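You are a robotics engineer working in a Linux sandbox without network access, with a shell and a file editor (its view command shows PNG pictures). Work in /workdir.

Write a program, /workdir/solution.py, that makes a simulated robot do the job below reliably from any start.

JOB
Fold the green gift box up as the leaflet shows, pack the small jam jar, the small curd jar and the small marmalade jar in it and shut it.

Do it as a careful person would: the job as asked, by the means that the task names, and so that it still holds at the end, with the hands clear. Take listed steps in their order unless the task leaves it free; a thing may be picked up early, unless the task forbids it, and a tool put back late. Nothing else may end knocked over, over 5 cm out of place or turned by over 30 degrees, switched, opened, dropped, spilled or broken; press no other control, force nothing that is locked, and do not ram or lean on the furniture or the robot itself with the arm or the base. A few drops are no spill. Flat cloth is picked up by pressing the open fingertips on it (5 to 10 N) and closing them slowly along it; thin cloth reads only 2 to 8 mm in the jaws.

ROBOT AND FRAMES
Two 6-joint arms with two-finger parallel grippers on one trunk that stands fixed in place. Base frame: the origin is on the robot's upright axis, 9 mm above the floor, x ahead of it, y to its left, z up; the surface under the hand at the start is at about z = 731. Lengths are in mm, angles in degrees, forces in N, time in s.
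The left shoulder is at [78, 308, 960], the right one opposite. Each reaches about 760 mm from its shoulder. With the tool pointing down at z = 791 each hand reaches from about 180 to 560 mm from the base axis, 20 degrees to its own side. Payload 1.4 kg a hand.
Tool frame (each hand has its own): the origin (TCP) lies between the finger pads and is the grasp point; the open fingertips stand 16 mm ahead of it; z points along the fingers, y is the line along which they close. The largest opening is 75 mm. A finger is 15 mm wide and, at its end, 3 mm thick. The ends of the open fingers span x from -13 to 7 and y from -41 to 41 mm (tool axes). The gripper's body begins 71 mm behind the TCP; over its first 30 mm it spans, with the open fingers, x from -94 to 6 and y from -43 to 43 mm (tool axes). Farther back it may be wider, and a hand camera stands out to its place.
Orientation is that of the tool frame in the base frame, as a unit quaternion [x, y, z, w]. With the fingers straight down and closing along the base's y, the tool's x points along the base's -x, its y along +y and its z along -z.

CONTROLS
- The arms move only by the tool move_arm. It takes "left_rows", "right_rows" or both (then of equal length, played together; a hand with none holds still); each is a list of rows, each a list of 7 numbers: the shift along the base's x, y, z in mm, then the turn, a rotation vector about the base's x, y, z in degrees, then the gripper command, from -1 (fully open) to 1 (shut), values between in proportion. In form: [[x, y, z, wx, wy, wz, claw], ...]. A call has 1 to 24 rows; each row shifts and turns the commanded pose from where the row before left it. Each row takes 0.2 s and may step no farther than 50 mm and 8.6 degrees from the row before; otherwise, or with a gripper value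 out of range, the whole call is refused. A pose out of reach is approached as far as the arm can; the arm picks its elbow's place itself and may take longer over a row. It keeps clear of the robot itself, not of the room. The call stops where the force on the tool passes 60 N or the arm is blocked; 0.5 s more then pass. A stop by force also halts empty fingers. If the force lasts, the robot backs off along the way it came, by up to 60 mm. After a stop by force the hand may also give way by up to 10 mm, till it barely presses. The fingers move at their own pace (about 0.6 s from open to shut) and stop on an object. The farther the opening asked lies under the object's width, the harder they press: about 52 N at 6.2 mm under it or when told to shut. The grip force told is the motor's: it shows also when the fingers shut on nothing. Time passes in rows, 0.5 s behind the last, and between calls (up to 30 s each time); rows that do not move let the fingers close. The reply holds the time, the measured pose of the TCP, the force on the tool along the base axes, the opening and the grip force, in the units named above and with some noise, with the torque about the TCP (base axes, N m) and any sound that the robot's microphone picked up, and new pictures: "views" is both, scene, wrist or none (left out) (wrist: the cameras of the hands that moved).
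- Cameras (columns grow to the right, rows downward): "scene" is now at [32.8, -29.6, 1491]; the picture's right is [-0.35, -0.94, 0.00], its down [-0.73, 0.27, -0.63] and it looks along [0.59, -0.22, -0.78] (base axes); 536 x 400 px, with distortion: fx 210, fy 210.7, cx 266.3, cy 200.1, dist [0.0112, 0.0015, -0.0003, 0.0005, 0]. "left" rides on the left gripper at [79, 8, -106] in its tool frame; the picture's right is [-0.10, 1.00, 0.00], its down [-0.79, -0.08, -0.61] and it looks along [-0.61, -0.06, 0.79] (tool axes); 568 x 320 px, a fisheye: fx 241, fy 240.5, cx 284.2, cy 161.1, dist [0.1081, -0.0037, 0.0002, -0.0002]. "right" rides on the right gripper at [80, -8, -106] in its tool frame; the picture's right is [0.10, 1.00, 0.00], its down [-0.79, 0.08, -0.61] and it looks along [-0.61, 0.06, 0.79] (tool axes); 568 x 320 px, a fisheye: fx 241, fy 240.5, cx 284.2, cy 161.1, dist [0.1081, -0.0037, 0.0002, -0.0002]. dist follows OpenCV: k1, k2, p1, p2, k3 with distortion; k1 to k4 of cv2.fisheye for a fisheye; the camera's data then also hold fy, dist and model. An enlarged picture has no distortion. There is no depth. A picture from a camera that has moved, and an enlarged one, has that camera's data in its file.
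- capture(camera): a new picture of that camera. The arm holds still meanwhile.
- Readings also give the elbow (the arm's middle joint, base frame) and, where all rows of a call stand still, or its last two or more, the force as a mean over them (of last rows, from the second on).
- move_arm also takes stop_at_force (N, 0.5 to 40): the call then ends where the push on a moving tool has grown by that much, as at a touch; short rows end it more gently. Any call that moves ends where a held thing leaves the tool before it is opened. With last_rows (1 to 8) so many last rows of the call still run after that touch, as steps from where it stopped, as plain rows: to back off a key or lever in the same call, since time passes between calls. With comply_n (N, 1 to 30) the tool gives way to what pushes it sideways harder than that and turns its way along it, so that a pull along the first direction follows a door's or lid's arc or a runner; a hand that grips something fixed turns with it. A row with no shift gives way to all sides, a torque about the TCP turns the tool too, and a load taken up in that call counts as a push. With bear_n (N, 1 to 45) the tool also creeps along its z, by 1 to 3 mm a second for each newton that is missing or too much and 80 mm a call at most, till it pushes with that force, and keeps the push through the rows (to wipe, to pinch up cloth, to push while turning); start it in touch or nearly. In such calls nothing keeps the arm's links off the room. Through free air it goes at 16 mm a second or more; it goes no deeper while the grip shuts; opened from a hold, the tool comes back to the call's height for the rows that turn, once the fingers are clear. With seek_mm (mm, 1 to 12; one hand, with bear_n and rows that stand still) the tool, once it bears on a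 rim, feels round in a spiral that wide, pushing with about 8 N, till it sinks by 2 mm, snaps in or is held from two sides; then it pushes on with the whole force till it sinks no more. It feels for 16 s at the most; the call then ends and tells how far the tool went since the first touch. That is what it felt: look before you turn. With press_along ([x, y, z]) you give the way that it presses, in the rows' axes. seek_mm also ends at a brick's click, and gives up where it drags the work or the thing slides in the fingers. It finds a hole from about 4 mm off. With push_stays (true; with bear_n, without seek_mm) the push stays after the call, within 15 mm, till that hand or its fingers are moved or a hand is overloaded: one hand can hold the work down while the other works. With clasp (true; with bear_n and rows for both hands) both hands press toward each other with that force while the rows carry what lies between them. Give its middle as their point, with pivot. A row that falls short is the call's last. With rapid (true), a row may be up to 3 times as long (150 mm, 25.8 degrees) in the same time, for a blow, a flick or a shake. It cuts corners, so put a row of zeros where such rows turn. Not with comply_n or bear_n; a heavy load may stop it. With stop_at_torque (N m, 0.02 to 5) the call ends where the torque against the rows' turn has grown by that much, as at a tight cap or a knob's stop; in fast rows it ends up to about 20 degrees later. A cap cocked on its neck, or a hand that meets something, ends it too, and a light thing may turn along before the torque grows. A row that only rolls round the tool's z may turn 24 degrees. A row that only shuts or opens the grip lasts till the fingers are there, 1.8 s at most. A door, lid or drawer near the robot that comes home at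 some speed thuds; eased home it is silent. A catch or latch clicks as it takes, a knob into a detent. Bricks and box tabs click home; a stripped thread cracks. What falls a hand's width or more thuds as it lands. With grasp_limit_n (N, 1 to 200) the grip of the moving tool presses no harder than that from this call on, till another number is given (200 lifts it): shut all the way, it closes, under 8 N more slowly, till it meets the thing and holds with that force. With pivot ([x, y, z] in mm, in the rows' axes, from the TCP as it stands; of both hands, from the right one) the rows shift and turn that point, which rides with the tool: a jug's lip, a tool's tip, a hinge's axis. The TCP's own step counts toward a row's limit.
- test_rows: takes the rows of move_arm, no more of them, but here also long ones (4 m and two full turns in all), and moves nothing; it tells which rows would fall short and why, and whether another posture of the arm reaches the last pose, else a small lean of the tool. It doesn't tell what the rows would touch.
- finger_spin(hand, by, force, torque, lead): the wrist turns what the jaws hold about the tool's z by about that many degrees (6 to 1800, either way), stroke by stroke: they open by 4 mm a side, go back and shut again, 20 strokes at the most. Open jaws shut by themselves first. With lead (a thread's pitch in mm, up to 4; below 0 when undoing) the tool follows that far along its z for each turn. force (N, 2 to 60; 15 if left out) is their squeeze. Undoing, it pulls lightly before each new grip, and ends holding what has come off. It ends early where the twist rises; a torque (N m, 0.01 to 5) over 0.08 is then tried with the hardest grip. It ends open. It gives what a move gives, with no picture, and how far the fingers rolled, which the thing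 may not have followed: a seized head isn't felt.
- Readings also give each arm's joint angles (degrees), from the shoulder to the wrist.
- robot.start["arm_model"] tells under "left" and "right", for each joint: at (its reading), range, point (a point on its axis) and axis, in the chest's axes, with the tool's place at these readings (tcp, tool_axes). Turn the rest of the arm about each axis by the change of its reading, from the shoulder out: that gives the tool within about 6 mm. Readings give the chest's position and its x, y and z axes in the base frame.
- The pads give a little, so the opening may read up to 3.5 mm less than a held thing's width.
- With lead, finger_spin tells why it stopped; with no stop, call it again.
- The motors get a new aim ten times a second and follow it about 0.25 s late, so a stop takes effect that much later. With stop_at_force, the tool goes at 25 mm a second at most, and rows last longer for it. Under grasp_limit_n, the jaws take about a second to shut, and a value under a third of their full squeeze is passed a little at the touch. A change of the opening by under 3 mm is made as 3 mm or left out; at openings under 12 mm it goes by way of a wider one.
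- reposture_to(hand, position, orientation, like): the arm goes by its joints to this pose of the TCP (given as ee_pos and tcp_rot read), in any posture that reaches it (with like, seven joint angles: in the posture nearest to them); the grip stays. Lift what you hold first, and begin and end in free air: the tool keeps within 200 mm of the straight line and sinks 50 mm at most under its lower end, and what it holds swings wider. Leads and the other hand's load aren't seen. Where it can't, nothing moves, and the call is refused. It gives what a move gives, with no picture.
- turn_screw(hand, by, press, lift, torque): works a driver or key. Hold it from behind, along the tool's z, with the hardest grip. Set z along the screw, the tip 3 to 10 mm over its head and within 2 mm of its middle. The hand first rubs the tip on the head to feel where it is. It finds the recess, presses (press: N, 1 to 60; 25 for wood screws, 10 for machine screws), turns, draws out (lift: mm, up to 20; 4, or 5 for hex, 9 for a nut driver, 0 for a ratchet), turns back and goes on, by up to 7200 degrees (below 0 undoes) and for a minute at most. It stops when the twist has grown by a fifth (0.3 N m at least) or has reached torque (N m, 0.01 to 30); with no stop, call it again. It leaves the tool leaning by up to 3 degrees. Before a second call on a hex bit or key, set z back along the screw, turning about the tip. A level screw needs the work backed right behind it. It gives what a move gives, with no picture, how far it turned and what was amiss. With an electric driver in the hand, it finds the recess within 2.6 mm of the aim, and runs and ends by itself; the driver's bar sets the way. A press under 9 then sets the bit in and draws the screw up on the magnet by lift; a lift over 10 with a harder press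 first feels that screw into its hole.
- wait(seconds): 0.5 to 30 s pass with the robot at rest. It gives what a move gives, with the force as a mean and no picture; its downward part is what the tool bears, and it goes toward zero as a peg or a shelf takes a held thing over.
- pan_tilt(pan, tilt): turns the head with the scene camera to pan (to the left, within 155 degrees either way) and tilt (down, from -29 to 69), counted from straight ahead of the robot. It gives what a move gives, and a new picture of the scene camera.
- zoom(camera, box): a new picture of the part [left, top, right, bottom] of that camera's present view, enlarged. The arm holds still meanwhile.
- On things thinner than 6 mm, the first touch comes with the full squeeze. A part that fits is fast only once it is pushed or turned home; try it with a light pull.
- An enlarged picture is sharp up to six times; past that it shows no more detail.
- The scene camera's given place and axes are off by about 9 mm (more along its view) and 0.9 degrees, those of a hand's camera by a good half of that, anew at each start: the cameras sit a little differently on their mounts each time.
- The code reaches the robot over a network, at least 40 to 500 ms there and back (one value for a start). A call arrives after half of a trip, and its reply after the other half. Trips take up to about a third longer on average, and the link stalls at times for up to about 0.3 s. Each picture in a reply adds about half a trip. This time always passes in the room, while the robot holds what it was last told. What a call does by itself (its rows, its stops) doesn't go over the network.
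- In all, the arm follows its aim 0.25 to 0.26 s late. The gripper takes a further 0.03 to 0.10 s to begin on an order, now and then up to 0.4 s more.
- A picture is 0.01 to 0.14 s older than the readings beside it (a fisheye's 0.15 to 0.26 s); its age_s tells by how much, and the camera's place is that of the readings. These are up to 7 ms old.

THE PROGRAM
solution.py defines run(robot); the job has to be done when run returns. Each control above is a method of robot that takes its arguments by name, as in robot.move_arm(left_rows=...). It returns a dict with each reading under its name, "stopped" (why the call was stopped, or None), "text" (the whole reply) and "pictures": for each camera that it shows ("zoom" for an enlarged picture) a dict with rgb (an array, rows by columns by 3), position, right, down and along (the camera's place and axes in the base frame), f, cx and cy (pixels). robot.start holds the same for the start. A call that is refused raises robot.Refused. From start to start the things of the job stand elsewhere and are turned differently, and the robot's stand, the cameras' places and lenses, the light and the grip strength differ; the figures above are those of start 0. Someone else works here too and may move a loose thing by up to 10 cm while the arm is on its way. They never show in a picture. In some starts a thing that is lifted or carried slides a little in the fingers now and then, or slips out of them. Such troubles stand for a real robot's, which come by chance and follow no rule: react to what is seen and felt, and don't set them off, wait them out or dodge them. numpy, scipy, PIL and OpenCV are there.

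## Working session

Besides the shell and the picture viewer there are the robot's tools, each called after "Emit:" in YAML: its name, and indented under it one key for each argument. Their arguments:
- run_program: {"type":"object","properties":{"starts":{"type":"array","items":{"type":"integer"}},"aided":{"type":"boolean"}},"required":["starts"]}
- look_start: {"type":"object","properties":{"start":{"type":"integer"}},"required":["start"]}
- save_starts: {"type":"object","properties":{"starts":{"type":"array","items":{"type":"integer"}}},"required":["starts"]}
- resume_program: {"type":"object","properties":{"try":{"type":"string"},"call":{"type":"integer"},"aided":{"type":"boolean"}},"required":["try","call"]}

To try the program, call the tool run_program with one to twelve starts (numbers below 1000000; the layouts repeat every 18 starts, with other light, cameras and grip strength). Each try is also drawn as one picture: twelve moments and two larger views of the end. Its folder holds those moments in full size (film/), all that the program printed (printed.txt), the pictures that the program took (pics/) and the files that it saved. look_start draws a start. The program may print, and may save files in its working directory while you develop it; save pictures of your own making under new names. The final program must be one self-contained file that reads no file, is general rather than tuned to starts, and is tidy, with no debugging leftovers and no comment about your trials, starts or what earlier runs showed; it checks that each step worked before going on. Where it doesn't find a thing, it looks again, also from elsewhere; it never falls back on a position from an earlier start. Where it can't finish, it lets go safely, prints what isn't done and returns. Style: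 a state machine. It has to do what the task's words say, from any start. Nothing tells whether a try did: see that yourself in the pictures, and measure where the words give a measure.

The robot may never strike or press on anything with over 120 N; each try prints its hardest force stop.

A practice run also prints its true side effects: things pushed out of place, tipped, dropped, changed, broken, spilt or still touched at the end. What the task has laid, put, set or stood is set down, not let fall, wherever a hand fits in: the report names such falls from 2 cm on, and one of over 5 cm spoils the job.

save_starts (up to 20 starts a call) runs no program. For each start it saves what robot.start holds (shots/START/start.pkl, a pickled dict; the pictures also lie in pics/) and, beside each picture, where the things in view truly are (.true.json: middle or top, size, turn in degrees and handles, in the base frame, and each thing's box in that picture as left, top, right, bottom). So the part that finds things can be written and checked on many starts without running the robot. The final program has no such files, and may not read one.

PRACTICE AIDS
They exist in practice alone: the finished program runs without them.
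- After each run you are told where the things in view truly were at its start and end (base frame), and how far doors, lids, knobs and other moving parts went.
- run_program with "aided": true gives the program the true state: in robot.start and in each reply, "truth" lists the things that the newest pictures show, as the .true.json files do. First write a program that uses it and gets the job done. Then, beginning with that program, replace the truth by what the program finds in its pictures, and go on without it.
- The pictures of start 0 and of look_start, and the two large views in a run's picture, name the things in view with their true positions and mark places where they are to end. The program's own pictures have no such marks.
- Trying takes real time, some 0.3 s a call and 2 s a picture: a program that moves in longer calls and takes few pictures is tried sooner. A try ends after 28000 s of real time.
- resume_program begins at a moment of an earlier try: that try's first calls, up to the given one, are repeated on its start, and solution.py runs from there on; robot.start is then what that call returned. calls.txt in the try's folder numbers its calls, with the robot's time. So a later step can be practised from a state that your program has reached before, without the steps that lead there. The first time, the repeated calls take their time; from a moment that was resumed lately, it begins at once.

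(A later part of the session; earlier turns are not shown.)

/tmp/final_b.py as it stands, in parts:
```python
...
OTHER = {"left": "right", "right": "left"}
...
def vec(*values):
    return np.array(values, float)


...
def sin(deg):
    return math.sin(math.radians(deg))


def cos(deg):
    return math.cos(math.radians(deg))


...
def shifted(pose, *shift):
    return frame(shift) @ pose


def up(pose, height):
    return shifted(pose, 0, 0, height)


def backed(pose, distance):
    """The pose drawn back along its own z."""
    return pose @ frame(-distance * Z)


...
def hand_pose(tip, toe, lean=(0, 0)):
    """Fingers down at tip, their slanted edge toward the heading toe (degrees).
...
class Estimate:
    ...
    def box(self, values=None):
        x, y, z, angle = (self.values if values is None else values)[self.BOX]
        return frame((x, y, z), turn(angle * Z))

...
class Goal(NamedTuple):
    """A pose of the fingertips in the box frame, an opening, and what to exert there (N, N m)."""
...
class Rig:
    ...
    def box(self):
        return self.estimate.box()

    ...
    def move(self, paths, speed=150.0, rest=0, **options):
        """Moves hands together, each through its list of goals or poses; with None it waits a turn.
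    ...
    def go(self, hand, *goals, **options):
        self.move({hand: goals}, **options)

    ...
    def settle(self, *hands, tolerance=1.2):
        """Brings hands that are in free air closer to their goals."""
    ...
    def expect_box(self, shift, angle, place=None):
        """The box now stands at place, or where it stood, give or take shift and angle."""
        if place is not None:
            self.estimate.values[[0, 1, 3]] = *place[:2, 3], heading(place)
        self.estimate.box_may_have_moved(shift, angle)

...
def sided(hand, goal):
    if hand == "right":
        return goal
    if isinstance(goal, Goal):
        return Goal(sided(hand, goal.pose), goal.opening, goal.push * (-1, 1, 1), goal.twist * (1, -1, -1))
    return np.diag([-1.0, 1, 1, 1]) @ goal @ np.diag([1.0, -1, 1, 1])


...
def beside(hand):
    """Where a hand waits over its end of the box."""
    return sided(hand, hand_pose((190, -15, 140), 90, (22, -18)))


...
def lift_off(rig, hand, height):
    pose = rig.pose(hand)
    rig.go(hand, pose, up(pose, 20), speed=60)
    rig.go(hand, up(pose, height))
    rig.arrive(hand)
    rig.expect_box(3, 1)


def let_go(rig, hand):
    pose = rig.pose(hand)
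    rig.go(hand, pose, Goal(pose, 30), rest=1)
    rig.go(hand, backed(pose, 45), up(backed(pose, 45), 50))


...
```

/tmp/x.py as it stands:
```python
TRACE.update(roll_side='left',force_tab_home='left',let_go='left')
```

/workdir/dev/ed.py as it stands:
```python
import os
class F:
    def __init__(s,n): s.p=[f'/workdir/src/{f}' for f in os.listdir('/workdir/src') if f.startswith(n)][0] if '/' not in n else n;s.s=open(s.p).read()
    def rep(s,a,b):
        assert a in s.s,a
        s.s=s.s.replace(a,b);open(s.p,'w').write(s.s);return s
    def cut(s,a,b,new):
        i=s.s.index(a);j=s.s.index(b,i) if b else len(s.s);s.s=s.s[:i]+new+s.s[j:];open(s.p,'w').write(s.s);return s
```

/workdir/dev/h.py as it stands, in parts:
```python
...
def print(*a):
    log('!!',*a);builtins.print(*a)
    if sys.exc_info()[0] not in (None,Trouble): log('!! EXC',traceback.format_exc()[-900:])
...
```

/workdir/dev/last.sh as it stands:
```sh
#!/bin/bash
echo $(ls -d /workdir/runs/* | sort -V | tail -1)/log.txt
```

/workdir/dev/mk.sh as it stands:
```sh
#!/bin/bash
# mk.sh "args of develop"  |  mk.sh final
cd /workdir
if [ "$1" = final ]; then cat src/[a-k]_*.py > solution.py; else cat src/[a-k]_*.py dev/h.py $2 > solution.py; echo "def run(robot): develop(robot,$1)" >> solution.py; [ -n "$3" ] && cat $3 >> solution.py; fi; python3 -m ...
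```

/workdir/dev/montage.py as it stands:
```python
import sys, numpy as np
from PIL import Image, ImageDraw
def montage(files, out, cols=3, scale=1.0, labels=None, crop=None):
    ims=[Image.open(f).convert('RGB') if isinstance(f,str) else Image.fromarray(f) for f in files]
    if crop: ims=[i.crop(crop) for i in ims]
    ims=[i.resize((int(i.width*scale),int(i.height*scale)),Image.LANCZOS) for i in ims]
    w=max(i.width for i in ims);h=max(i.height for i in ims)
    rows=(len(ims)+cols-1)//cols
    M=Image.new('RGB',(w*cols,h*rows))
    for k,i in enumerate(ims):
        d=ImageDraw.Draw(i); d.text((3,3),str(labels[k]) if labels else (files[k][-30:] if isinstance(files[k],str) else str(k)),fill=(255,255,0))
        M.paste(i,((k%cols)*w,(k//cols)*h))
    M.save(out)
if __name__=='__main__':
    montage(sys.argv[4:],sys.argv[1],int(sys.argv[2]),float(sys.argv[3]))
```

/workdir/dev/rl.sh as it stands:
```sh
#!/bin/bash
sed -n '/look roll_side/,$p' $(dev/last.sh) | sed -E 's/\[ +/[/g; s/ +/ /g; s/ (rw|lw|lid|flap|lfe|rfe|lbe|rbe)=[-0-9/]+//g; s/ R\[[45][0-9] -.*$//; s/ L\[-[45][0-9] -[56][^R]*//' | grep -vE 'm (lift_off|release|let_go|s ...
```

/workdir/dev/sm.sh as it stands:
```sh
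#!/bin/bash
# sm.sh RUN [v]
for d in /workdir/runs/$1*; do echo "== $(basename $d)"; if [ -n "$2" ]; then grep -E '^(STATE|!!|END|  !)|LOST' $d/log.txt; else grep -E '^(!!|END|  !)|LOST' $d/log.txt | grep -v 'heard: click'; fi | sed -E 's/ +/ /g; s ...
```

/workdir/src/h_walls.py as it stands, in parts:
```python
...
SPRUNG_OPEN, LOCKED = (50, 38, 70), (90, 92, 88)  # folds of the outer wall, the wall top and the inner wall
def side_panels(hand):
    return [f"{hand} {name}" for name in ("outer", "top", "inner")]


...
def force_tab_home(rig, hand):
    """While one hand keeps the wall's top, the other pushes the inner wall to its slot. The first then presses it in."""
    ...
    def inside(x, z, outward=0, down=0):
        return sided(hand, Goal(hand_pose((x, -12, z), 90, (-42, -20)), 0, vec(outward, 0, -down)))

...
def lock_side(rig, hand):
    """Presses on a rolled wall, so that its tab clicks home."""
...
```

Emit:
resume_program:
  try: "170_start59"
  call: 407
  aided: true

```text
start 59: the program ran to its end; ended at 750 s after 53 calls; force stops 0; side effects: none; picture: runs/174_start59/film.png
truly, at the start (base frame, mm): green gift box middle [425.0, 128.0, 737.0], turned 39.0 degrees; small jam jar middle [357.0, 434.0, 755.0], turned 6.0 degrees; green gift box inside top [422.0, 131.0, 738.0], turned 39.0 degrees; small curd jar middle [539.0, 411.0, 755.0], turned 66.0 degrees; small marmalade jar middle [448.0, -106.0, 755.0], turned -112.0 degrees; green gift box left inner wall middle [274.0, 7.0, 737.0], turned to -0.0 degrees (shut 90.0, open 0.0); green gift box left wall top middle [300.0, 28.0, 737.0], turned to -0.0 degrees (shut 90.0, open 0.0); green gift box left outer wall middle [327.0, 50.0, 737.0], turned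 to -0.0 degrees (shut 90.0, open 0.0); green gift box left front ear middle [388.0, -6.0, 737.0], turned to -0.0 degrees (shut 90.0, open 0.0); green gift box lid middle [321.0, 256.0, 737.0], turned to -0.0 degrees (shut 90.0, open 0.0); green gift box right lid wing middle [403.0, 322.0, 737.0], turned to 0.0 degrees (shut 90.0, open 0.0); green gift box tuck flap middle [273.0, 317.0, 737.0], turned to -0.0 degrees (shut 90.0, open 0.0); green gift box left back ear middle [286.0, 121.0, 737.0], turned to 0.0 degrees (shut 90.0, open 0.0); green gift box back wall middle [372.0, 193.0, 737.0], turned to -0.0 degrees (shut 90.0, open 0.0); green gift box right back ear middle [461.0, 262.0, 737.0], turned to 0.0 degrees (shut 90.0, open 0.0); green gift box left lid wing middle [240.0, 190.0, 737.0], turned to 0.0 degrees (shut 90.0, open 0.0)
truly, at the end (base frame, mm): green gift box middle [402.0, -2.0, 737.0], turned -86.0 degrees; small jam jar middle [357.0, 434.0, 755.0], turned 6.0 degrees; green gift box inside top [406.0, -2.0, 738.0], turned -86.0 degrees; small curd jar middle [539.0, 411.0, 755.0], turned 66.0 degrees; small marmalade jar middle [626.0, -274.0, 755.0], turned -137.0 degrees; green gift box left inner wall middle [395.0, 100.0, 800.0], turned to 72.5 degrees (shut 90.0, open 0.0); green gift box left lid wing middle [492.0, 109.0, 834.0], turned to -1.3 degrees (shut 90.0, open 0.0); green gift box left wall top middle [393.0, 130.0, 790.0], turned to 41.9 degrees (shut 90.0, open 0.0); green gift box lid middle [499.0, 4.0, 834.0], turned to -35.8 degrees (shut 90.0, open 0.0); green gift box left front ear middle [364.0, 86.0, 769.0], turned to 89.2 degrees (shut 90.0, open 0.0); green gift box left back ear middle [430.0, 94.0,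 770.0], turned to 79.6 degrees (shut 90.0, open 0.0); green gift box tuck flap middle [551.0, 7.0, 892.0], turned to 7.7 degrees (shut 90.0, open 0.0); green gift box left outer wall middle [394.0, 111.0, 762.0], turned to 51.7 degrees (shut 90.0, open 0.0); green gift box front wall middle [347.0, -5.0, 768.0], turned to 84.5 degrees (shut 90.0, open 0.0); green gift box back wall middle [458.0, 2.0, 768.0], turned to 80.7 degrees (shut 90.0, open 0.0); green gift box right inner wall middle [413.0, -184.0, 784.0], turned to 1.2 degrees (shut 90.0, open 0.0)
truly, parts that move: green gift box left inner wall turns from 90 (shut) to 0 (open) degrees: -0 at the start, -0 to 121.3 on the way, 72.5 at the end; green gift box left wall top turns from 90 (shut) to 0 (open) degrees: -0 at the start, -0 to 72.6 on the way, 41.9 at the end; green gift box left outer wall turns from 90 (shut) to 0 (open) degrees: -0 at the start, -0 to 90.4 on the way, 51.7 at the end; green gift box left front ear turns from 90 (shut) to 0 (open) degrees: -0 at the start, -0 to 90 on the way, 89.2 at the end; green gift box lid turns from 90 (shut) to 0 (open) degrees: -0 at the start, -35.8 to -0 on the way, -35.8 at the end; green gift box right lid wing turns from 90 (shut) to 0 (open) degrees: 0 at the start, 0 to 0 on the way, 0 at the end; green gift box tuck flap turns from 90 (shut) to 0 (open) degrees: -0 at the start, -0 to 7.7 on the way, 7.7 at the end; green gift box left back ear turns from 90 (shut) to 0 (open) degrees: 0 at the start, 0 to 89.9 on the way, 79.6 at the end
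Trying to roll the left side wall in: the left outer panel stands at 53 degrees.
```

```bash
cd /workdir && dev/rl.sh | head -48
```

```text
 418 look roll_side l #1 118/145 err[3. 4.2] -0.7 front=86/88 back=79/80 lo=52/51 lt=38/38 li=65/64
 419 m roll_side L[-81 -14 45] lag[4 12 14] F[0 0 -1] w51.2
 > 420 box 401 -7 -86 lt=35 li=80 lo=77 front=87 ro=27 back=78
 ! 421 stopped in row 4 (left hand): the held thing left the tool; the commanded pose is now the measured one
 422 m roll_side L[-85 -4 48] lag[2 6 1] F[2 1 -5] w28.3
 > 423 box 402 -7 -86 lt=38 li=97 lo=86 front=87 ro=27
 > 425 box 402 -7 -86 lt=38 li=97 lo=86 front=85 ro=27
 > 427 box 402 -7 -86 lt=38 li=97 lo=86 front=85 back=80 ro=27
 428 m force_tab_home R[-27 -12 50] lag[-1 0 0] F[-2 0 -1] w0.0
 > 429 box 402 -7 -86 lt=38 li=97 lo=86 front=85 back=80
 431 m force_tab_home R[-82 -17 -1] lag[1 5 5] F[-4 0 -12] w0.0
 > 432 box 402 -2 -86 lt=51 li=121 lo=90 front=84 back=80
 433 m force_tab_home L[-84 0 78] lag[0 0 -2] F[1 0 -2] w0.0
 > 434 box 402 -2 -86 lt=51 li=121 lo=90 front=84 back=80
 435 m force_tab_home L[-84 -2 73] lag[0 2 3] F[0 0 -1] w0.0
 > 436 box 402 -2 -86 lt=51 li=121 lo=90 front=84 back=80
 437 m force_tab_home L[-85 1 74] lag[1 -1 2] F[0 0 0] w0.0
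 > 438 box 402 -2 -86 lt=51 li=121 lo=90 front=84 back=80
 439 m force_tab_home L[-83 0 75] lag[-1 0 1] F[0 0 1] w0.0
 > 440 box 402 -2 -86 lt=51 li=121 lo=90 front=84 back=80
 441 m force_tab_home L[-83 -1 76] lag[-1 1 0] F[0 0 0] w0.0
 > 442 box 402 -2 -86 lt=51 li=121 lo=90 front=84 back=80
 443 m force_tab_home L[-90 -1 62] lag[6 1 4] F[1 0 -22] w0.0
 > 444 box 402 -2 -86 lt=72 li=101 lo=89 front=84 back=81
 445 m force_tab_home R[-83 -13 6] lag[2 1 2] F[-5 -1 3] w0.0
 > 446 box 402 -2 -86 lt=72 li=101 lo=89 front=84 back=81
 447 m force_tab_home R[188 -11 141] lag[2 -4 -1] F[1 -1 2] w0.0
 > 448 box 402 -2 -86 lt=73 li=101 lo=89 front=84 back=81
 451 m lock_side L[-85 0 71] lag[0 0 3] F[0 0 0] w0.0
 452 look require_rolled l #3 112/135 err[-2.1 2.5] -1.3 lo=53/52 lt=42/42 li=72/74
!! Trying to roll the left side wall in: the left outer panel stands at 53 degrees.
END 460 State.RECOVER box 402 -2 -86 li=72 lt=42 lo=52 front=84 back=81 cpu 15
```

```bash
cd /workdir && python3 - <<'E'
import sys
sys.path.insert(0,'dev')
from ed import F
F('h_').rep('''    rig.settle(hand)
    rig.go(hand, Goal(rim, push=-2 * Z), Goal(rim, push=-22 * Z), speed=30, rest=1)
    rig.go(other, inside(81, 8, 6), speed=40, rest=2)
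    rig.go(other, inside(70, 10), inside(28, 50), inside(-20, 125), beside(other), speed=100)
''','''    rig.settle(hand, tolerance=2)
    rig.go(hand, on_rim(0, 2), on_rim(1, 11), speed=30)
    for outward, down in ((7, 11), (10, 22)):
        rig.move({hand: [on_rim(0.4 * outward, down)], other: [inside(82, 16, outward)]}, speed=30, rest=2)
    rig.move({hand: [on_rim(0, 15)], other: [inside(70, 16), inside(28, 50), inside(-20, 125), beside(other)]}, speed=100)
''')
F('h_').rep('''    other, rim = OTHER[hand], sided(hand, hand_pose((84, 0, 66), 40, (8, -10)))

''','''    other, rim = OTHER[hand], hand_pose((84, 0, 66), 40, (8, -10))

    def on_rim(inward, down, height=0):
        return sided(hand, Goal(up(rim, height), 0, -vec(inward, 0, down)))

''')
F('h_').rep('''Goal(shifted(rim, 0, 0, 35), 0), up(rim, 10), speed=100)''','''on_rim(0, 0, 35), on_rim(0, 0, 10), speed=100)''')
E
dev/mk.sh "resume=('170_start59',407),until='RIGHT_ROLL',most=1" /tmp/x.py
```

```text
(no output)
```

Emit:
resume_program:
  try: "170_start59"
  call: 407
  aided: true

```text
start 59: the program ran to its end; ended at 752 s after 48 calls; force stops 0; side effects: none; picture: runs/175_start59/film.png
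truly, at the start (base frame, mm): green gift box middle [425.0, 128.0, 737.0], turned 39.0 degrees; small jam jar middle [357.0, 434.0, 755.0], turned 6.0 degrees; green gift box inside top [422.0, 131.0, 738.0], turned 39.0 degrees; small curd jar middle [539.0, 411.0, 755.0], turned 66.0 degrees; small marmalade jar middle [448.0, -106.0, 755.0], turned -112.0 degrees; green gift box left inner wall middle [274.0, 7.0, 737.0], turned to -0.0 degrees (shut 90.0, open 0.0); green gift box left wall top middle [300.0, 28.0, 737.0], turned to -0.0 degrees (shut 90.0, open 0.0); green gift box left outer wall middle [327.0, 50.0, 737.0], turned to -0.0 degrees (shut 90.0, open 0.0); green gift box left front ear middle [388.0, -6.0, 737.0], turned to -0.0 degrees (shut 90.0, open 0.0); green gift box lid middle [321.0, 256.0, 737.0], turned to -0.0 degrees (shut 90.0, open 0.0); green gift box right lid wing middle [403.0, 322.0, 737.0], turned to 0.0 degrees (shut 90.0, open 0.0); green gift box tuck flap middle [273.0, 317.0, 737.0], turned to -0.0 degrees (shut 90.0, open 0.0); green gift box left back ear middle [286.0, 121.0, 737.0], turned to 0.0 degrees (shut 90.0, open 0.0); green gift box back wall middle [372.0, 193.0, 737.0], turned to -0.0 degrees (shut 90.0, open 0.0); green gift box right back ear middle [461.0, 262.0, 737.0], turned to 0.0 degrees (shut 90.0, open 0.0); green gift box left lid wing middle [240.0, 190.0, 737.0], turned to 0.0 degrees (shut 90.0, open 0.0)
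truly, at the end (base frame, mm): green gift box middle [401.0, 50.0, 737.0], turned -99.0 degrees; small jam jar middle [357.0, 434.0, 755.0], turned 6.0 degrees; green gift box inside top [405.0, 49.0, 738.0], turned -99.0 degrees; small curd jar middle [539.0, 411.0, 755.0], turned 66.0 degrees; small marmalade jar middle [626.0, -274.0, 755.0], turned -137.0 degrees; green gift box lid middle [497.0, 35.0, 834.0], turned to -35.8 degrees (shut 90.0, open 0.0); green gift box left inner wall middle [417.0, 153.0, 805.0], turned to 72.0 degrees (shut 90.0, open 0.0); green gift box tuck flap middle [548.0, 27.0, 891.0], turned to 7.7 degrees (shut 90.0, open 0.0); green gift box left lid wing middle [513.0, 139.0, 834.0], turned to -1.3 degrees (shut 90.0, open 0.0); green gift box front wall middle [345.0, 58.0, 768.0], turned to 80.7 degrees (shut 90.0, open 0.0); green gift box left front ear middle [381.0, 146.0, 770.0], turned to 85.4 degrees (shut 90.0, open 0.0); green gift box left wall top middle [421.0, 181.0, 790.0], turned to 32.6 degrees (shut 90.0, open 0.0); green gift box back wall middle [457.0, 41.0, 768.0], turned to 80.6 degrees (shut 90.0, open 0.0); green gift box left back ear middle [449.0, 137.0, 770.0], turned to 79.7 degrees (shut 90.0, open 0.0); green gift box right lid wing middle [481.0, -69.0, 834.0], turned to 0.0 degrees (shut 90.0, open 0.0); green gift box left outer wall middle [418.0, 161.0, 762.0], turned to 51.8 degrees (shut 90.0, open 0.0)
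truly, parts that move: green gift box left inner wall turns from 90 (shut) to 0 (open) degrees: -0 at the start, -0 to 121.3 on the way, 72 at the end; green gift box left wall top turns from 90 (shut) to 0 (open) degrees: -0 at the start, -0 to 63 on the way, 32.6 at the end; green gift box left outer wall turns from 90 (shut) to 0 (open) degrees: -0 at the start, -0 to 90.4 on the way, 51.8 at the end; green gift box left front ear turns from 90 (shut) to 0 (open) degrees: -0 at the start, -0 to 90 on the way, 85.4 at the end; green gift box lid turns from 90 (shut) to 0 (open) degrees: -0 at the start, -35.8 to -0 on the way, -35.8 at the end; green gift box right lid wing turns from 90 (shut) to 0 (open) degrees: 0 at the start, 0 to 0 on the way, 0 at the end; green gift box tuck flap turns from 90 (shut) to 0 (open) degrees: -0 at the start, -0 to 7.7 on the way, 7.7 at the end; green gift box left back ear turns from 90 (shut) to 0 (open) degrees: 0 at the start, 0 to 103.7 on the way, 79.7 at the end
Trying to roll the left side wall in: the box doesn't look as it should.
```

```bash
cd /workdir && dev/rl.sh | head -48
```

```text
 418 look roll_side l #1 116/141 err[2.9 4.2] -0.7 front=86/87 back=79/80 lo=52/51 lt=38/38 li=65/64
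 419 m roll_side L[-81 -15 44] lag[3 13 15] F[-1 0 0] w51.5
 > 420 box 401 -7 -86 lt=43 li=72 lo=78 front=87 ro=27 back=78
 ! 421 stopped in row 4 (left hand): the held thing left the tool; the commanded pose is now the measured one
 422 m roll_side L[-85 -8 46] lag[2 10 3] F[2 1 -4] w26.9
 > 423 box 401 -7 -86 lt=33 li=105 lo=87 front=87 ro=27
 > 425 box 401 -7 -86 lt=34 li=105 lo=87 front=85 ro=27
 > 427 box 401 -7 -86 lt=34 li=105 lo=87 front=85 back=79 ro=27
 428 m force_tab_home R[-27 -11 49] lag[-1 -1 1] F[-2 0 0] w0.0
 > 429 box 401 -7 -86 lt=34 li=104 lo=87 front=85 back=79
 431 m force_tab_home R[-81 -15 -1] lag[0 3 5] F[-5 0 -12] w0.0
 > 432 box 402 -1 -87 lt=50 li=121 lo=90 front=84 back=79
 433 m force_tab_home L[-85 -1 77] lag[1 1 -1] F[1 0 -2] w0.0
 > 434 box 402 -1 -87 lt=50 li=121 lo=90 front=84 back=79
 435 m force_tab_home L[-86 -1 65] lag[2 1 1] F[2 0 -12] w0.0
 > 436 box 402 -1 -87 lt=63 li=109 lo=90 front=84 back=80
 438 m force_tab_home L[-91 -16 41] lag[7 16 25] F[0 0 -2] w0.0 R[-97 -19 21] lag[15 7 -5] F[-1 -1 4] w0.0
 > 439 box 401 38 -97 li=90 front=84 lt=39 lo=84 back=80
 440 m force_tab_home L[-107 -29 25] lag[23 29 41] F[1 -1 -7] w0.0 R[-116 -12 36] lag[34 0 -20] F[3 -2 5] w0.0
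 > 441 box 401 48 -98 li=105 front=84 lo=87 lt=37 back=81
 442 m force_tab_home L[-111 -31 26] lag[27 31 40] F[-1 0 -1] w0.0 R[186 -10 143] lag[4 -5 -3] F[1 -1 2] w0.0
 > 443 box 401 49 -98 front=81 li=103 lo=87 lt=39 back=81
 446 m lock_side L[-85 0 74] lag[0 0 0] F[1 0 -2] w0.0
 447 LOST require_rolled #3 [(28, 118), (30, 157), (28, 118), (29, 156)] box 401 50 -99 front=81 li=72 back=81 lo=52 lt=33
!! Trying to roll the left side wall in: the box doesn't look as it should.
END 455 State.RECOVER box 401 50 -99 li=72 front=81 lt=33 back=81 lo=52 cpu 20
```

```bash
cd /workdir && python3 - <<'E'
import sys
sys.path.insert(0,'dev')
from ed import F
F('h_').cut('def force_tab_home','def roll_side','''def force_tab_home(rig, hand):
    """The other hand takes over a half rolled wall from inside, so that this hand is free to press on its rim.

    That hand stands on one finger and spreads the other against the inner wall, which doesn't shove the box.
    """
    other = OTHER[hand]

    def on_rim(z, down=0):
        return sided(hand, Goal(hand_pose((84, 0, z), 40, (8, -10)), 0, -down * vec(0.1, 0, 1)))

    def inside(x, z, push=(0, 0), span=14):
        pose = hand_pose((x + span / 2 * cos(42), -12, z + span / 2 * sin(42)), 90, (-42, -20))
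        return sided(hand, Goal(pose, span, vec(push[0], 0, push[1])))

    let_go(rig, other)
    way_in = [inside(-30, 115), inside(18, 42)]
    rig.go(other, *way_in, speed=100)
    rig.go(other, inside(35, 27), inside(52, 19, (1, 0)), inside(64, 12, (1.5, 0)), inside(72, 4, (3, -2)),
           inside(72, 4, (2, -22)), speed=40, rest=1)
    pose = rig.pose(hand)
    rig.go(hand, pose, Goal(pose, 45), backed(pose, 55), on_rim(100), on_rim(77), speed=100)
    rig.settle(hand, tolerance=2)
    rig.go(hand, on_rim(66, 2), on_rim(66, 12), speed=30)
    rig.go(other, inside(72, 4, (2, -22), 24), rest=2)
    rig.go(hand, on_rim(66, 24), speed=30)
    rig.go(other, inside(70, 4, (2, -22), 29), rest=2)
    rig.go(other, inside(62, 8), *way_in[::-1], beside(other), speed=100)
    lift_off(rig, hand, 60)
    rig.folds.update(zip(side_panels(hand), LOCKED))
    rig.expect_box(8, 4)


''')
E
grep -n "^def roll_side" src/h_walls.py; dev/mk.sh "resume=('170_start59',407),until='RIGHT_ROLL',most=1" /tmp/x.py
```

```text
398:def roll_side(rig, hand):
```

Emit:
resume_program:
  try: "170_start59"
  call: 407
  aided: true

```text
start 59: the program ran to its end; ended at 750 s after 50 calls; force stops 0; side effects: none; picture: runs/176_start59/film.png
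truly, at the start (base frame, mm): green gift box middle [425.0, 128.0, 737.0], turned 39.0 degrees; small jam jar middle [357.0, 434.0, 755.0], turned 6.0 degrees; green gift box inside top [422.0, 131.0, 738.0], turned 39.0 degrees; small curd jar middle [539.0, 411.0, 755.0], turned 66.0 degrees; small marmalade jar middle [448.0, -106.0, 755.0], turned -112.0 degrees; green gift box left inner wall middle [274.0, 7.0, 737.0], turned to -0.0 degrees (shut 90.0, open 0.0); green gift box left wall top middle [300.0, 28.0, 737.0], turned to -0.0 degrees (shut 90.0, open 0.0); green gift box left outer wall middle [327.0, 50.0, 737.0], turned to -0.0 degrees (shut 90.0, open 0.0); green gift box left front ear middle [388.0, -6.0, 737.0], turned to -0.0 degrees (shut 90.0, open 0.0); green gift box lid middle [321.0, 256.0, 737.0], turned to -0.0 degrees (shut 90.0, open 0.0); green gift box right lid wing middle [403.0, 322.0, 737.0], turned to 0.0 degrees (shut 90.0, open 0.0); green gift box tuck flap middle [273.0, 317.0, 737.0], turned to -0.0 degrees (shut 90.0, open 0.0); green gift box left back ear middle [286.0, 121.0, 737.0], turned to 0.0 degrees (shut 90.0, open 0.0); green gift box back wall middle [372.0, 193.0, 737.0], turned to -0.0 degrees (shut 90.0, open 0.0); green gift box right back ear middle [461.0, 262.0, 737.0], turned to 0.0 degrees (shut 90.0, open 0.0); green gift box left lid wing middle [240.0, 190.0, 737.0], turned to 0.0 degrees (shut 90.0, open 0.0)
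truly, at the end (base frame, mm): green gift box middle [399.0, 0.0, 737.0], turned -88.0 degrees; small jam jar middle [357.0, 434.0, 755.0], turned 6.0 degrees; green gift box inside top [403.0, 0.0, 738.0], turned -88.0 degrees; small curd jar middle [539.0, 411.0, 755.0], turned 66.0 degrees; small marmalade jar middle [626.0, -274.0, 755.0], turned -137.0 degrees; green gift box left inner wall middle [394.0, 103.0, 803.0], turned to 70.6 degrees (shut 90.0, open 0.0); green gift box left lid wing middle [491.0, 109.0, 834.0], turned to -1.3 degrees (shut 90.0, open 0.0); green gift box left wall top middle [393.0, 132.0, 790.0], turned to 39.4 degrees (shut 90.0, open 0.0); green gift box lid middle [495.0, 4.0, 834.0], turned to -36.0 degrees (shut 90.0, open 0.0); green gift box left front ear middle [363.0, 89.0, 769.0], turned to 89.2 degrees (shut 90.0, open 0.0); green gift box left back ear middle [429.0, 95.0, 770.0], turned to 79.6 degrees (shut 90.0, open 0.0); green gift box tuck flap middle [547.0, 6.0, 892.0], turned to 7.7 degrees (shut 90.0, open 0.0); green gift box left outer wall middle [394.0, 113.0, 762.0], turned to 51.6 degrees (shut 90.0, open 0.0); green gift box front wall middle [344.0, -2.0, 768.0], turned to 84.5 degrees (shut 90.0, open 0.0); green gift box back wall middle [455.0, 2.0, 768.0], turned to 81.1 degrees (shut 90.0, open 0.0); green gift box right inner wall middle [407.0, -182.0, 784.0], turned to 1.1 degrees (shut 90.0, open 0.0)
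truly, parts that move: green gift box left inner wall turns from 90 (shut) to 0 (open) degrees: -0 at the start, -0 to 119.6 on the way, 70.6 at the end; green gift box left wall top turns from 90 (shut) to 0 (open) degrees: -0 at the start, -0 to 70.7 on the way, 39.4 at the end; green gift box left outer wall turns from 90 (shut) to 0 (open) degrees: -0 at the start, -0 to 90.4 on the way, 51.6 at the end; green gift box left front ear turns from 90 (shut) to 0 (open) degrees: -0 at the start, -0 to 90 on the way, 89.2 at the end; green gift box lid turns from 90 (shut) to 0 (open) degrees: -0 at the start, -36 to -0 on the way, -36 at the end; green gift box right lid wing turns from 90 (shut) to 0 (open) degrees: 0 at the start, 0 to 0 on the way, 0 at the end; green gift box tuck flap turns from 90 (shut) to 0 (open) degrees: -0 at the start, -0 to 7.7 on the way, 7.7 at the end; green gift box left back ear turns from 90 (shut) to 0 (open) degrees: 0 at the start, 0 to 110.9 on the way, 79.6 at the end
Trying to roll the left side wall in: the left outer panel stands at 52 degrees.
```

```bash
cd /workdir && dev/rl.sh | head -48
```

```text
 418 look roll_side l #1 115/149 err[4.4 4. ] -0.8 front=86/88 back=79/80 lo=53/51 lt=38/39 li=65/64
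 419 m roll_side L[-81 -14 44] lag[4 12 15] F[0 0 0] w51.0
 > 420 box 400 -7 -86 lt=36 li=81 lo=78 front=88 ro=27 back=78
 421 m roll_side L[-82 -8 53] lag[-1 10 -4] F[4 3 -9] w28.6
 > 422 box 400 -7 -86 lt=15 li=103 lo=90 front=88 ro=27
 > 424 box 400 -7 -86 lt=17 li=102 lo=90 front=88 ro=27
 > 426 box 400 -7 -86 lt=18 li=102 lo=90 front=88 back=80 ro=27
 427 m force_tab_home R[-22 -15 42] lag[-1 3 4] F[0 0 0] w14.3
 > 428 box 400 -7 -86 lt=21 li=101 lo=90 front=85 back=80
 ! 429 stopped in row 4 (left hand): the held thing left the tool; the commanded pose is now the measured one
 431 m force_tab_home R[-74 -23 -1] lag[-3 11 10] F[-2 0 -21] w13.2
 > 432 box 401 -2 -87 lt=52 li=119 lo=90 front=84 back=80
 433 m force_tab_home L[-83 0 78] lag[-1 0 -1] F[0 0 -2] w0.0
 > 434 box 401 -2 -87 lt=52 li=119 lo=90 front=84 back=80
 435 m force_tab_home L[-86 -2 64] lag[2 2 2] F[2 0 -13] w0.0
 > 436 box 401 -2 -87 lt=69 li=103 lo=90 front=84 back=80
 437 m force_tab_home R[-78 -24 2] lag[-3 12 10] F[-1 0 -20] w22.7
 > 438 box 401 -2 -87 lt=69 li=111 lo=90 front=84 back=81
 439 m force_tab_home L[-85 -2 56] lag[1 2 10] F[1 -1 -20] w0.0
 > 440 box 401 -2 -87 lt=71 li=110 lo=90 front=84 back=81
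 441 m force_tab_home R[-77 -24 4] lag[-4 12 10] F[-1 0 -20] w27.2
 > 442 box 401 -2 -87 lt=71 li=109 lo=90 front=84 back=81
 444 m force_tab_home R[188 -16 141] lag[2 1 -1] F[1 0 1] w13.7
 > 445 box 401 -2 -87 lt=70 li=109 lo=90 front=84 back=81
 448 m lock_side L[-86 -1 75] lag[1 1 -1] F[1 1 -3] w0.0
 449 look require_rolled l #3 105/129 err[-2.1 2.2] -0.3 lo=52/52 lt=40/40 li=71/73
!! Trying to roll the left side wall in: the left outer panel stands at 52 degrees.
END 457 State.RECOVER box 399 0 -88 li=71 lt=39 lo=52 front=84 back=81 cpu 15
```

```bash
cd /workdir && python3 - <<'E'
import sys
sys.path.insert(0,'dev')
from ed import F
F('h_').cut('def force_tab_home','def roll_side','''def prop_and_lock(rig, hand):
    """The other hand props a half rolled wall from inside, so that this hand is free to lock it.

    The prop stands on one finger and spreads the other against the inner wall, which doesn't shove the box.
    """
    other, lean = OTHER[hand], 46

    def prop(x, z, outward=0.0, down=0, span=14):
        pose = hand_pose((x + span / 2 * cos(lean), -10, z + span / 2 * sin(lean)), 90, (-lean, -20))
        return sided(hand, Goal(pose, span, vec(outward, 0, -down)))

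    let_go(rig, other)
    way_in = [prop(-30, 115), prop(12, 46)]
    rig.go(other, *way_in, speed=100)
    rig.go(other, prop(32, 27), prop(52, 19, 1), prop(64, 12, 1.5), prop(72, 4, 3, 2), prop(72, 4, 2, 22),
           speed=40, rest=1)
    pose = rig.pose(hand)
    rig.move({hand: [pose, Goal(pose, 45), backed(pose, 55)], other: [prop(72, 4, 2, 22, 26)]}, speed=100)
    rig.folds.update(zip(side_panels(hand), (90, 60, 120)))
    rig.expect_box(6, 3)
    lock_side(rig, hand, 22)
    rig.go(other, prop(62, 8), *way_in[::-1], beside(other), speed=100)
    rig.expect_box(5, 2)


''')
F('h_').rep('''        return force_tab_home(rig, hand)
''','''        prop_and_lock(rig, hand)
        return
''')
F('h_').rep('def lock_side(rig, hand):','def lock_side(rig, hand, force=15):')
F('h_').rep('Goal(rim, push=-15 * Z)','Goal(rim, push=-force * Z)')
E
echo "TRACE.update(roll_side='left',prop_and_lock='left',lock_side='left')" > /tmp/x.py; dev/mk.sh "resume=('170_start59',407),until='PACK',most=2" /tmp/x.py
```

```text
(no output)
```

Emit:
resume_program:
  try: "170_start59"
  call: 407
  aided: true

```text
start 59: the program ran to its end; ended at 894 s after 109 calls; force stops 0; side effects: none; picture: runs/177_start59/film.png
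truly, at the start (base frame, mm): green gift box middle [425.0, 128.0, 737.0], turned 39.0 degrees; small jam jar middle [357.0, 434.0, 755.0], turned 6.0 degrees; green gift box inside top [422.0, 131.0, 738.0], turned 39.0 degrees; small curd jar middle [539.0, 411.0, 755.0], turned 66.0 degrees; small marmalade jar middle [448.0, -106.0, 755.0], turned -112.0 degrees; green gift box left inner wall middle [274.0, 7.0, 737.0], turned to -0.0 degrees (shut 90.0, open 0.0); green gift box left wall top middle [300.0, 28.0, 737.0], turned to -0.0 degrees (shut 90.0, open 0.0); green gift box left outer wall middle [327.0, 50.0, 737.0], turned to -0.0 degrees (shut 90.0, open 0.0); green gift box left front ear middle [388.0, -6.0, 737.0], turned to -0.0 degrees (shut 90.0, open 0.0); green gift box lid middle [321.0, 256.0, 737.0], turned to -0.0 degrees (shut 90.0, open 0.0); green gift box right lid wing middle [403.0, 322.0, 737.0], turned to 0.0 degrees (shut 90.0, open 0.0); green gift box tuck flap middle [273.0, 317.0, 737.0], turned to -0.0 degrees (shut 90.0, open 0.0); green gift box left back ear middle [286.0, 121.0, 737.0], turned to 0.0 degrees (shut 90.0, open 0.0); green gift box back wall middle [372.0, 193.0, 737.0], turned to -0.0 degrees (shut 90.0, open 0.0); green gift box right back ear middle [461.0, 262.0, 737.0], turned to 0.0 degrees (shut 90.0, open 0.0); green gift box left lid wing middle [240.0, 190.0, 737.0], turned to 0.0 degrees (shut 90.0, open 0.0)
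truly, at the end (base frame, mm): green gift box middle [417.0, 19.0, 737.0], turned -93.0 degrees; small jam jar middle [357.0, 434.0, 755.0], turned 6.0 degrees; green gift box inside top [421.0, 19.0, 738.0], turned -93.0 degrees; small curd jar middle [539.0, 411.0, 755.0], turned 66.0 degrees; small marmalade jar middle [626.0, -274.0, 755.0], turned -137.0 degrees; green gift box front wall middle [363.0, 22.0, 768.0], turned to 84.5 degrees (shut 90.0, open 0.0); green gift box left inner wall middle [423.0, 126.0, 808.0], turned to 71.9 degrees (shut 90.0, open 0.0); green gift box left front ear middle [390.0, 111.0, 769.0], turned to 89.2 degrees (shut 90.0, open 0.0); green gift box back wall middle [476.0, 16.0, 768.0], turned to 77.6 degrees (shut 90.0, open 0.0); green gift box right front ear middle [380.0, -69.0, 769.0], turned to 88.9 degrees (shut 90.0, open 0.0); green gift box left back ear middle [459.0, 111.0, 771.0], turned to 79.7 degrees (shut 90.0, open 0.0); green gift box lid middle [520.0, 14.0, 831.0], turned to -36.7 degrees (shut 90.0, open 0.0); green gift box left outer wall middle [424.0, 132.0, 762.0], turned to 51.7 degrees (shut 90.0, open 0.0); green gift box left wall top middle [425.0, 152.0, 790.0], turned to 26.6 degrees (shut 90.0, open 0.0); green gift box right back ear middle [448.0, -74.0, 771.0], turned to 86.5 degrees (shut 90.0, open 0.0); green gift box left lid wing middle [526.0, 119.0, 831.0], turned to -1.3 degrees (shut 90.0, open 0.0)
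truly, parts that move: green gift box left inner wall turns from 90 (shut) to 0 (open) degrees: -0 at the start, -0 to 121.6 on the way, 71.9 at the end; green gift box left wall top turns from 90 (shut) to 0 (open) degrees: -0 at the start, -0 to 57.5 on the way, 26.6 at the end; green gift box left outer wall turns from 90 (shut) to 0 (open) degrees: -0 at the start, -0 to 90.4 on the way, 51.7 at the end; green gift box left front ear turns from 90 (shut) to 0 (open) degrees: -0 at the start, -0 to 90 on the way, 89.2 at the end; green gift box lid turns from 90 (shut) to 0 (open) degrees: -0 at the start, -40.9 to -0 on the way, -36.7 at the end; green gift box right lid wing turns from 90 (shut) to 0 (open) degrees: 0 at the start, 0 to 0 on the way, 0 at the end; green gift box tuck flap turns from 90 (shut) to 0 (open) degrees: -0 at the start, -0 to 7.7 on the way, 7.7 at the end; green gift box left back ear turns from 90 (shut) to 0 (open) degrees: 0 at the start, 0 to 89.9 on the way, 79.7 at the end
Trying to roll the left side wall in: the box doesn't look as it should.
Trying to roll the left side wall in: the box doesn't look as it should.
```

```bash
cd /workdir && dev/rl.sh | head -48; dev/sm.sh 177 v
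```

```text
 418 look roll_side l #1 118/145 err[3. 4.2] -0.7 front=86/88 back=79/80 lo=52/51 lt=38/38 li=65/64
 419 m roll_side L[-81 -14 44] lag[4 12 15] F[0 0 0] w50.7
 > 420 box 401 -7 -86 lt=33 li=84 lo=78 front=87 ro=27 back=78
 ! 421 stopped in row 4 (left hand): the held thing left the tool; the commanded pose is now the measured one
 422 m roll_side L[-84 -5 47] lag[1 7 2] F[2 1 -4] w28.0
 > 423 box 402 -7 -86 lt=38 li=98 lo=86 front=87 ro=27
 426 m prop_and_lock R[-15 -9 51] lag[-1 -1 0] F[-2 0 -1] w14.3
 > 427 box 402 -7 -86 lt=38 li=98 lo=86 front=85 back=80
 429 m prop_and_lock R[-74 -15 -1] lag[-3 5 10] F[-2 -1 -19] w12.9
 > 430 box 402 0 -86 lt=51 li=119 lo=90 front=84 back=78
 431 m prop_and_lock L[-113 -26 90] lag[0 2 0] F[-1 -1 1] w44.8 R[-77 -17 3] lag[-4 7 10] F[-2 0 -19] w24.4
 > 432 box 402 0 -86 li=122 lo=90 lt=55 front=84 back=78
 433 m lock_side L[-86 -1 73] lag[1 1 1] F[0 0 -1] w0.0
 > 434 box 402 0 -86 lt=56 li=121 lo=90 front=84 back=78
 435 look require_rolled l #3 72/93 err[-1.8 1.4] -0.8 lo=90/90 lt=60/56 li=120/121
 436 m lock_side L[-89 -4 70] lag[4 4 4] F[0 0 1] w0.0
 > 437 box 402 0 -86 lt=56 li=121 lo=90 front=84 back=78
 438 m lock_side L[-87 -2 74] lag[2 2 0] F[0 0 0] w0.0
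 > 439 box 402 0 -86 lt=56 li=121 lo=90 front=84 back=78
 440 m lock_side L[-84 0 76] lag[-1 0 -2] F[0 0 -1] w0.0
 > 441 box 402 0 -86 lt=56 li=121 lo=90 front=84 back=78
 442 m lock_side L[-85 0 75] lag[0 0 -1] F[0 0 -1] w0.0
 > 443 box 402 0 -86 lt=56 li=121 lo=90 front=84 back=78
 444 m lock_side L[-91 -3 65] lag[6 3 1] F[1 0 -24] w0.0
 > 445 box 402 0 -86 lt=58 li=119 lo=90 front=84 back=79
 448 LOST require_rolled #7 [(58, 128), (49, 219), (57, 148), (54, 221)] box 402 0 -86 li=120 lo=90 lt=57 front=84 back=79
!! Trying to roll the left side wall in: the box doesn't look as it should.
STATE 456 RECOVER box 405 27 -95 front=84 li=71 back=77 lo=52 lt=27 ro=28
 459 look search_box s #11 465/517 err[-1. 3.9] -0.8 back=75 lo=52/52 lt=33/27 li=64/71
STATE 459 TURN box 405 27 -95 lt=27 li=71 lo=52 ro=28
 460 m drag_box L[-391 -196 241] lag[-1 1 -1] F[0 0 -1] w14.0
 461 m drag_box R[26 24 241] lag[4 -4 -1] F[0 0 0] w38.1
 462 m pinch_front R[26 -53 82] lag[4 -3 2] F[0 0 0] w35.0
 463 look pinch_front r #16 130/161 err[-2. 3.4] -0.8 front=84/84
 464 m pinch_front R[28 -55 36] lag[2 -3 3] F[0 0 0] w35.0
 465 m pinch_front R[28 -55 35] lag[2 -3 4] F[1 0 1] w2.2
 466 m drag_box R[63 -31 38] lag[0 2 2] F[2 0 2] w2.2
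 469 look turn_box r #17 124/146 err[-1. 1.8] -1.3 front=83/85 back=76/76
STATE 469 SIDES box 420 -3 -89 front=85 ro=28 back=76 li=71
STATE 469 LEFT_ROLL box 420 -3 -89 front=85 ro=28 back=76 li=71
 470 m finish_side L[-189 -16 154] lag[-1 1 1] F[1 0 -1] w14.0 R[190 -13 153] lag[0 -2 2] F[1 -1 2] w30.2
 471 m roll_side L[-242 -5 129] lag[0 -1 0] F[1 0 0] w45.1
 > 472 box 420 -3 -89 lt=26 li=71 ro=28 lo=51
 473 m roll_side L[-191 -9 38] lag[1 2 -3] F[3 1 -1] w38.9
 > 474 box 420 -3 -89 lt=26 lo=51 li=71 ro=28
 475 m pinch_front
 476 look pinch_front r #18 141/185 err[-2.4 2.9] -1.2 front=84/85
 477 m pinch_front
== 177_start59
STATE 407 LEFT_ROLL box 408 -6 -86 lt=39 li=64 ro=27 rfe=89 lo=51 lfe=89
 ! 421 stopped in row 4 (left hand): the held thing left the tool; the commanded pose is now the measured one
 448 LOST require_rolled #7 [(58, 128), (49, 219), (57, 148), (54, 221)] box 402 0 -86 li=120 lo=90 lfe=90 lt=57 lbe=90 front=84 back=79 lid=-41 rfe=89 rbe=87
!! roll the left side wall in: the box doesn't look as it should.
STATE 456 RECOVER box 405 27 -95 front=84 rfe=89 li=71 lfe=89 back=77 rbe=87 lid=-39 lbe=80 lo=52 lt=27 ro=28
STATE 459 TURN box 405 27 -95 lt=27 li=71 lfe=89 lo=52 lbe=80 ro=28
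STATE 469 SIDES box 420 -3 -89 rfe=89 front=85 rbe=87 ro=28 back=76 lid=-38 lfe=89 li=71
STATE 469 LEFT_ROLL box 420 -3 -89 rfe=89 front=85 rbe=87 ro=28 back=76 lid=-38 lfe=89 li=71
 ! 483 stopped in row 4 (left hand): the held thing left the tool; the commanded pose is now the measured one
 508 LOST require_rolled #23 [(59, 146), (53, 258), (62, 169), (55, 249)] box 417 6 -90 li=116 lo=90 lfe=90 lt=52 lbe=90 front=85 back=78 lid=-37 rfe=89 rbe=86
!! roll the left side wall in: the box doesn't look as it should.
END 516 State.RECOVER box 417 19 -93 front=84 li=72 lfe=89 back=78 rfe=89 lbe=80 lid=-37 lo=52 lt=27 rbe=86 cpu 76
```

```bash
cd /workdir && ls runs/177_start59/film runs/177_start59/pics | grep png | tr '\n' ' '; P=runs/177_start59; python3 - <<'E'
import glob,sys
sys.path.insert(0,'/workdir/dev')
from montage import montage
fs=sorted(glob.glob('/workdir/runs/177_start59/pics/*left.png'))
print(len(fs))
montage([fs[i] for i in (6,7,9,14,15,16)],'/workdir/view/a.png',2,1.1)
E
```

```text
00_661s.png 01_696s.png 02_696s.png 03_735s.png 04_735s.png 05_764s.png 06_764s.png 07_806s.png 08_806s.png 09_850s.png 10_850s.png 11_894s.png 461_zoom.png 464_left.png 466_left.png 468_right.png 472_left.png 474_left.png 477_left.png 482_left.png 485_left.png 487_left.png 489_left.png 490_left.png 492_left.png 494_left.png 496_left.png 498_left.png 501_left.png 504_left.png 514_scene.png 515_zoom.png 519_right.png 525_right.png 528_left.png 531_left.png 533_right.png 537_left.png 539_left.png 542_left.png 546_left.png 550_left.png 552_left.png 554_left.png 555_left.png 557_left.png 559_left.png 561_left.png 563_left.png 566_left.png 31
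```

View /workdir/view/a.png

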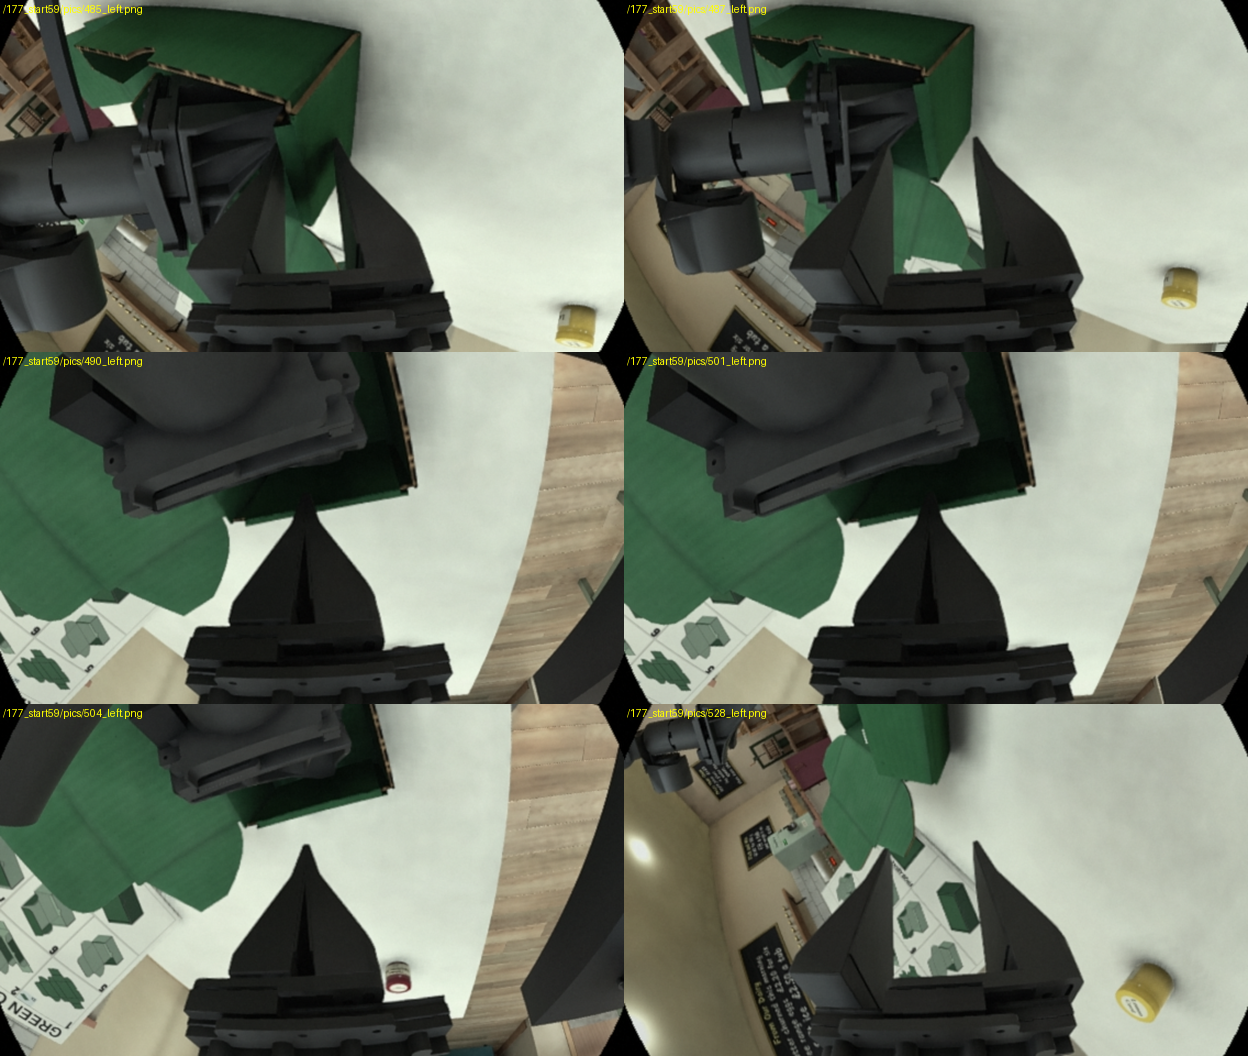

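```bash
cd /workdir && python3 - <<'E'
import sys
sys.path.insert(0,'dev')
from ed import F
F('h_').rep('''    rig.folds.update(zip(side_panels(hand), (90, 60, 120)))
    rig.expect_box(6, 3)
    lock_side(rig, hand, 22)
    rig.go(other, prop(62, 8), *way_in[::-1], beside(other), speed=100)
    rig.expect_box(5, 2)
''','''    for x in (88, 85):
        rig.go(hand, on_rim(x, 100), on_rim(x, 77), speed=100)
        rig.settle(hand, tolerance=2)
        rig.go(hand, on_rim(x, 66, 2), on_rim(x, 66, 22), speed=30, rest=1)
    rig.go(other, prop(62, 8), *way_in[::-1], beside(other), speed=100)
    lift_off(rig, hand, 60)
    rig.folds.update(zip(side_panels(hand), LOCKED))
    rig.expect_box(8, 4)
''')
F('h_').rep('''    other, lean = OTHER[hand], 46

''','''    other, lean = OTHER[hand], 44

    def on_rim(x, z, down=0):
        return sided(hand, Goal(hand_pose((x, 0, z), 35, (10, -8)), 0, -down * vec(0.1, 0, 1)))

''')
F('h_').rep('def lock_side(rig, hand, force=15):','def lock_side(rig, hand):')
F('h_').rep('Goal(rim, push=-force * Z)','Goal(rim, push=-15 * Z)')
E
echo "TRACE.update(prop_and_lock='left')" > /tmp/x.py; dev/mk.sh "resume=('170_start59',407),until='PACK',most=1" /tmp/x.py
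```

```text
(no output)
```

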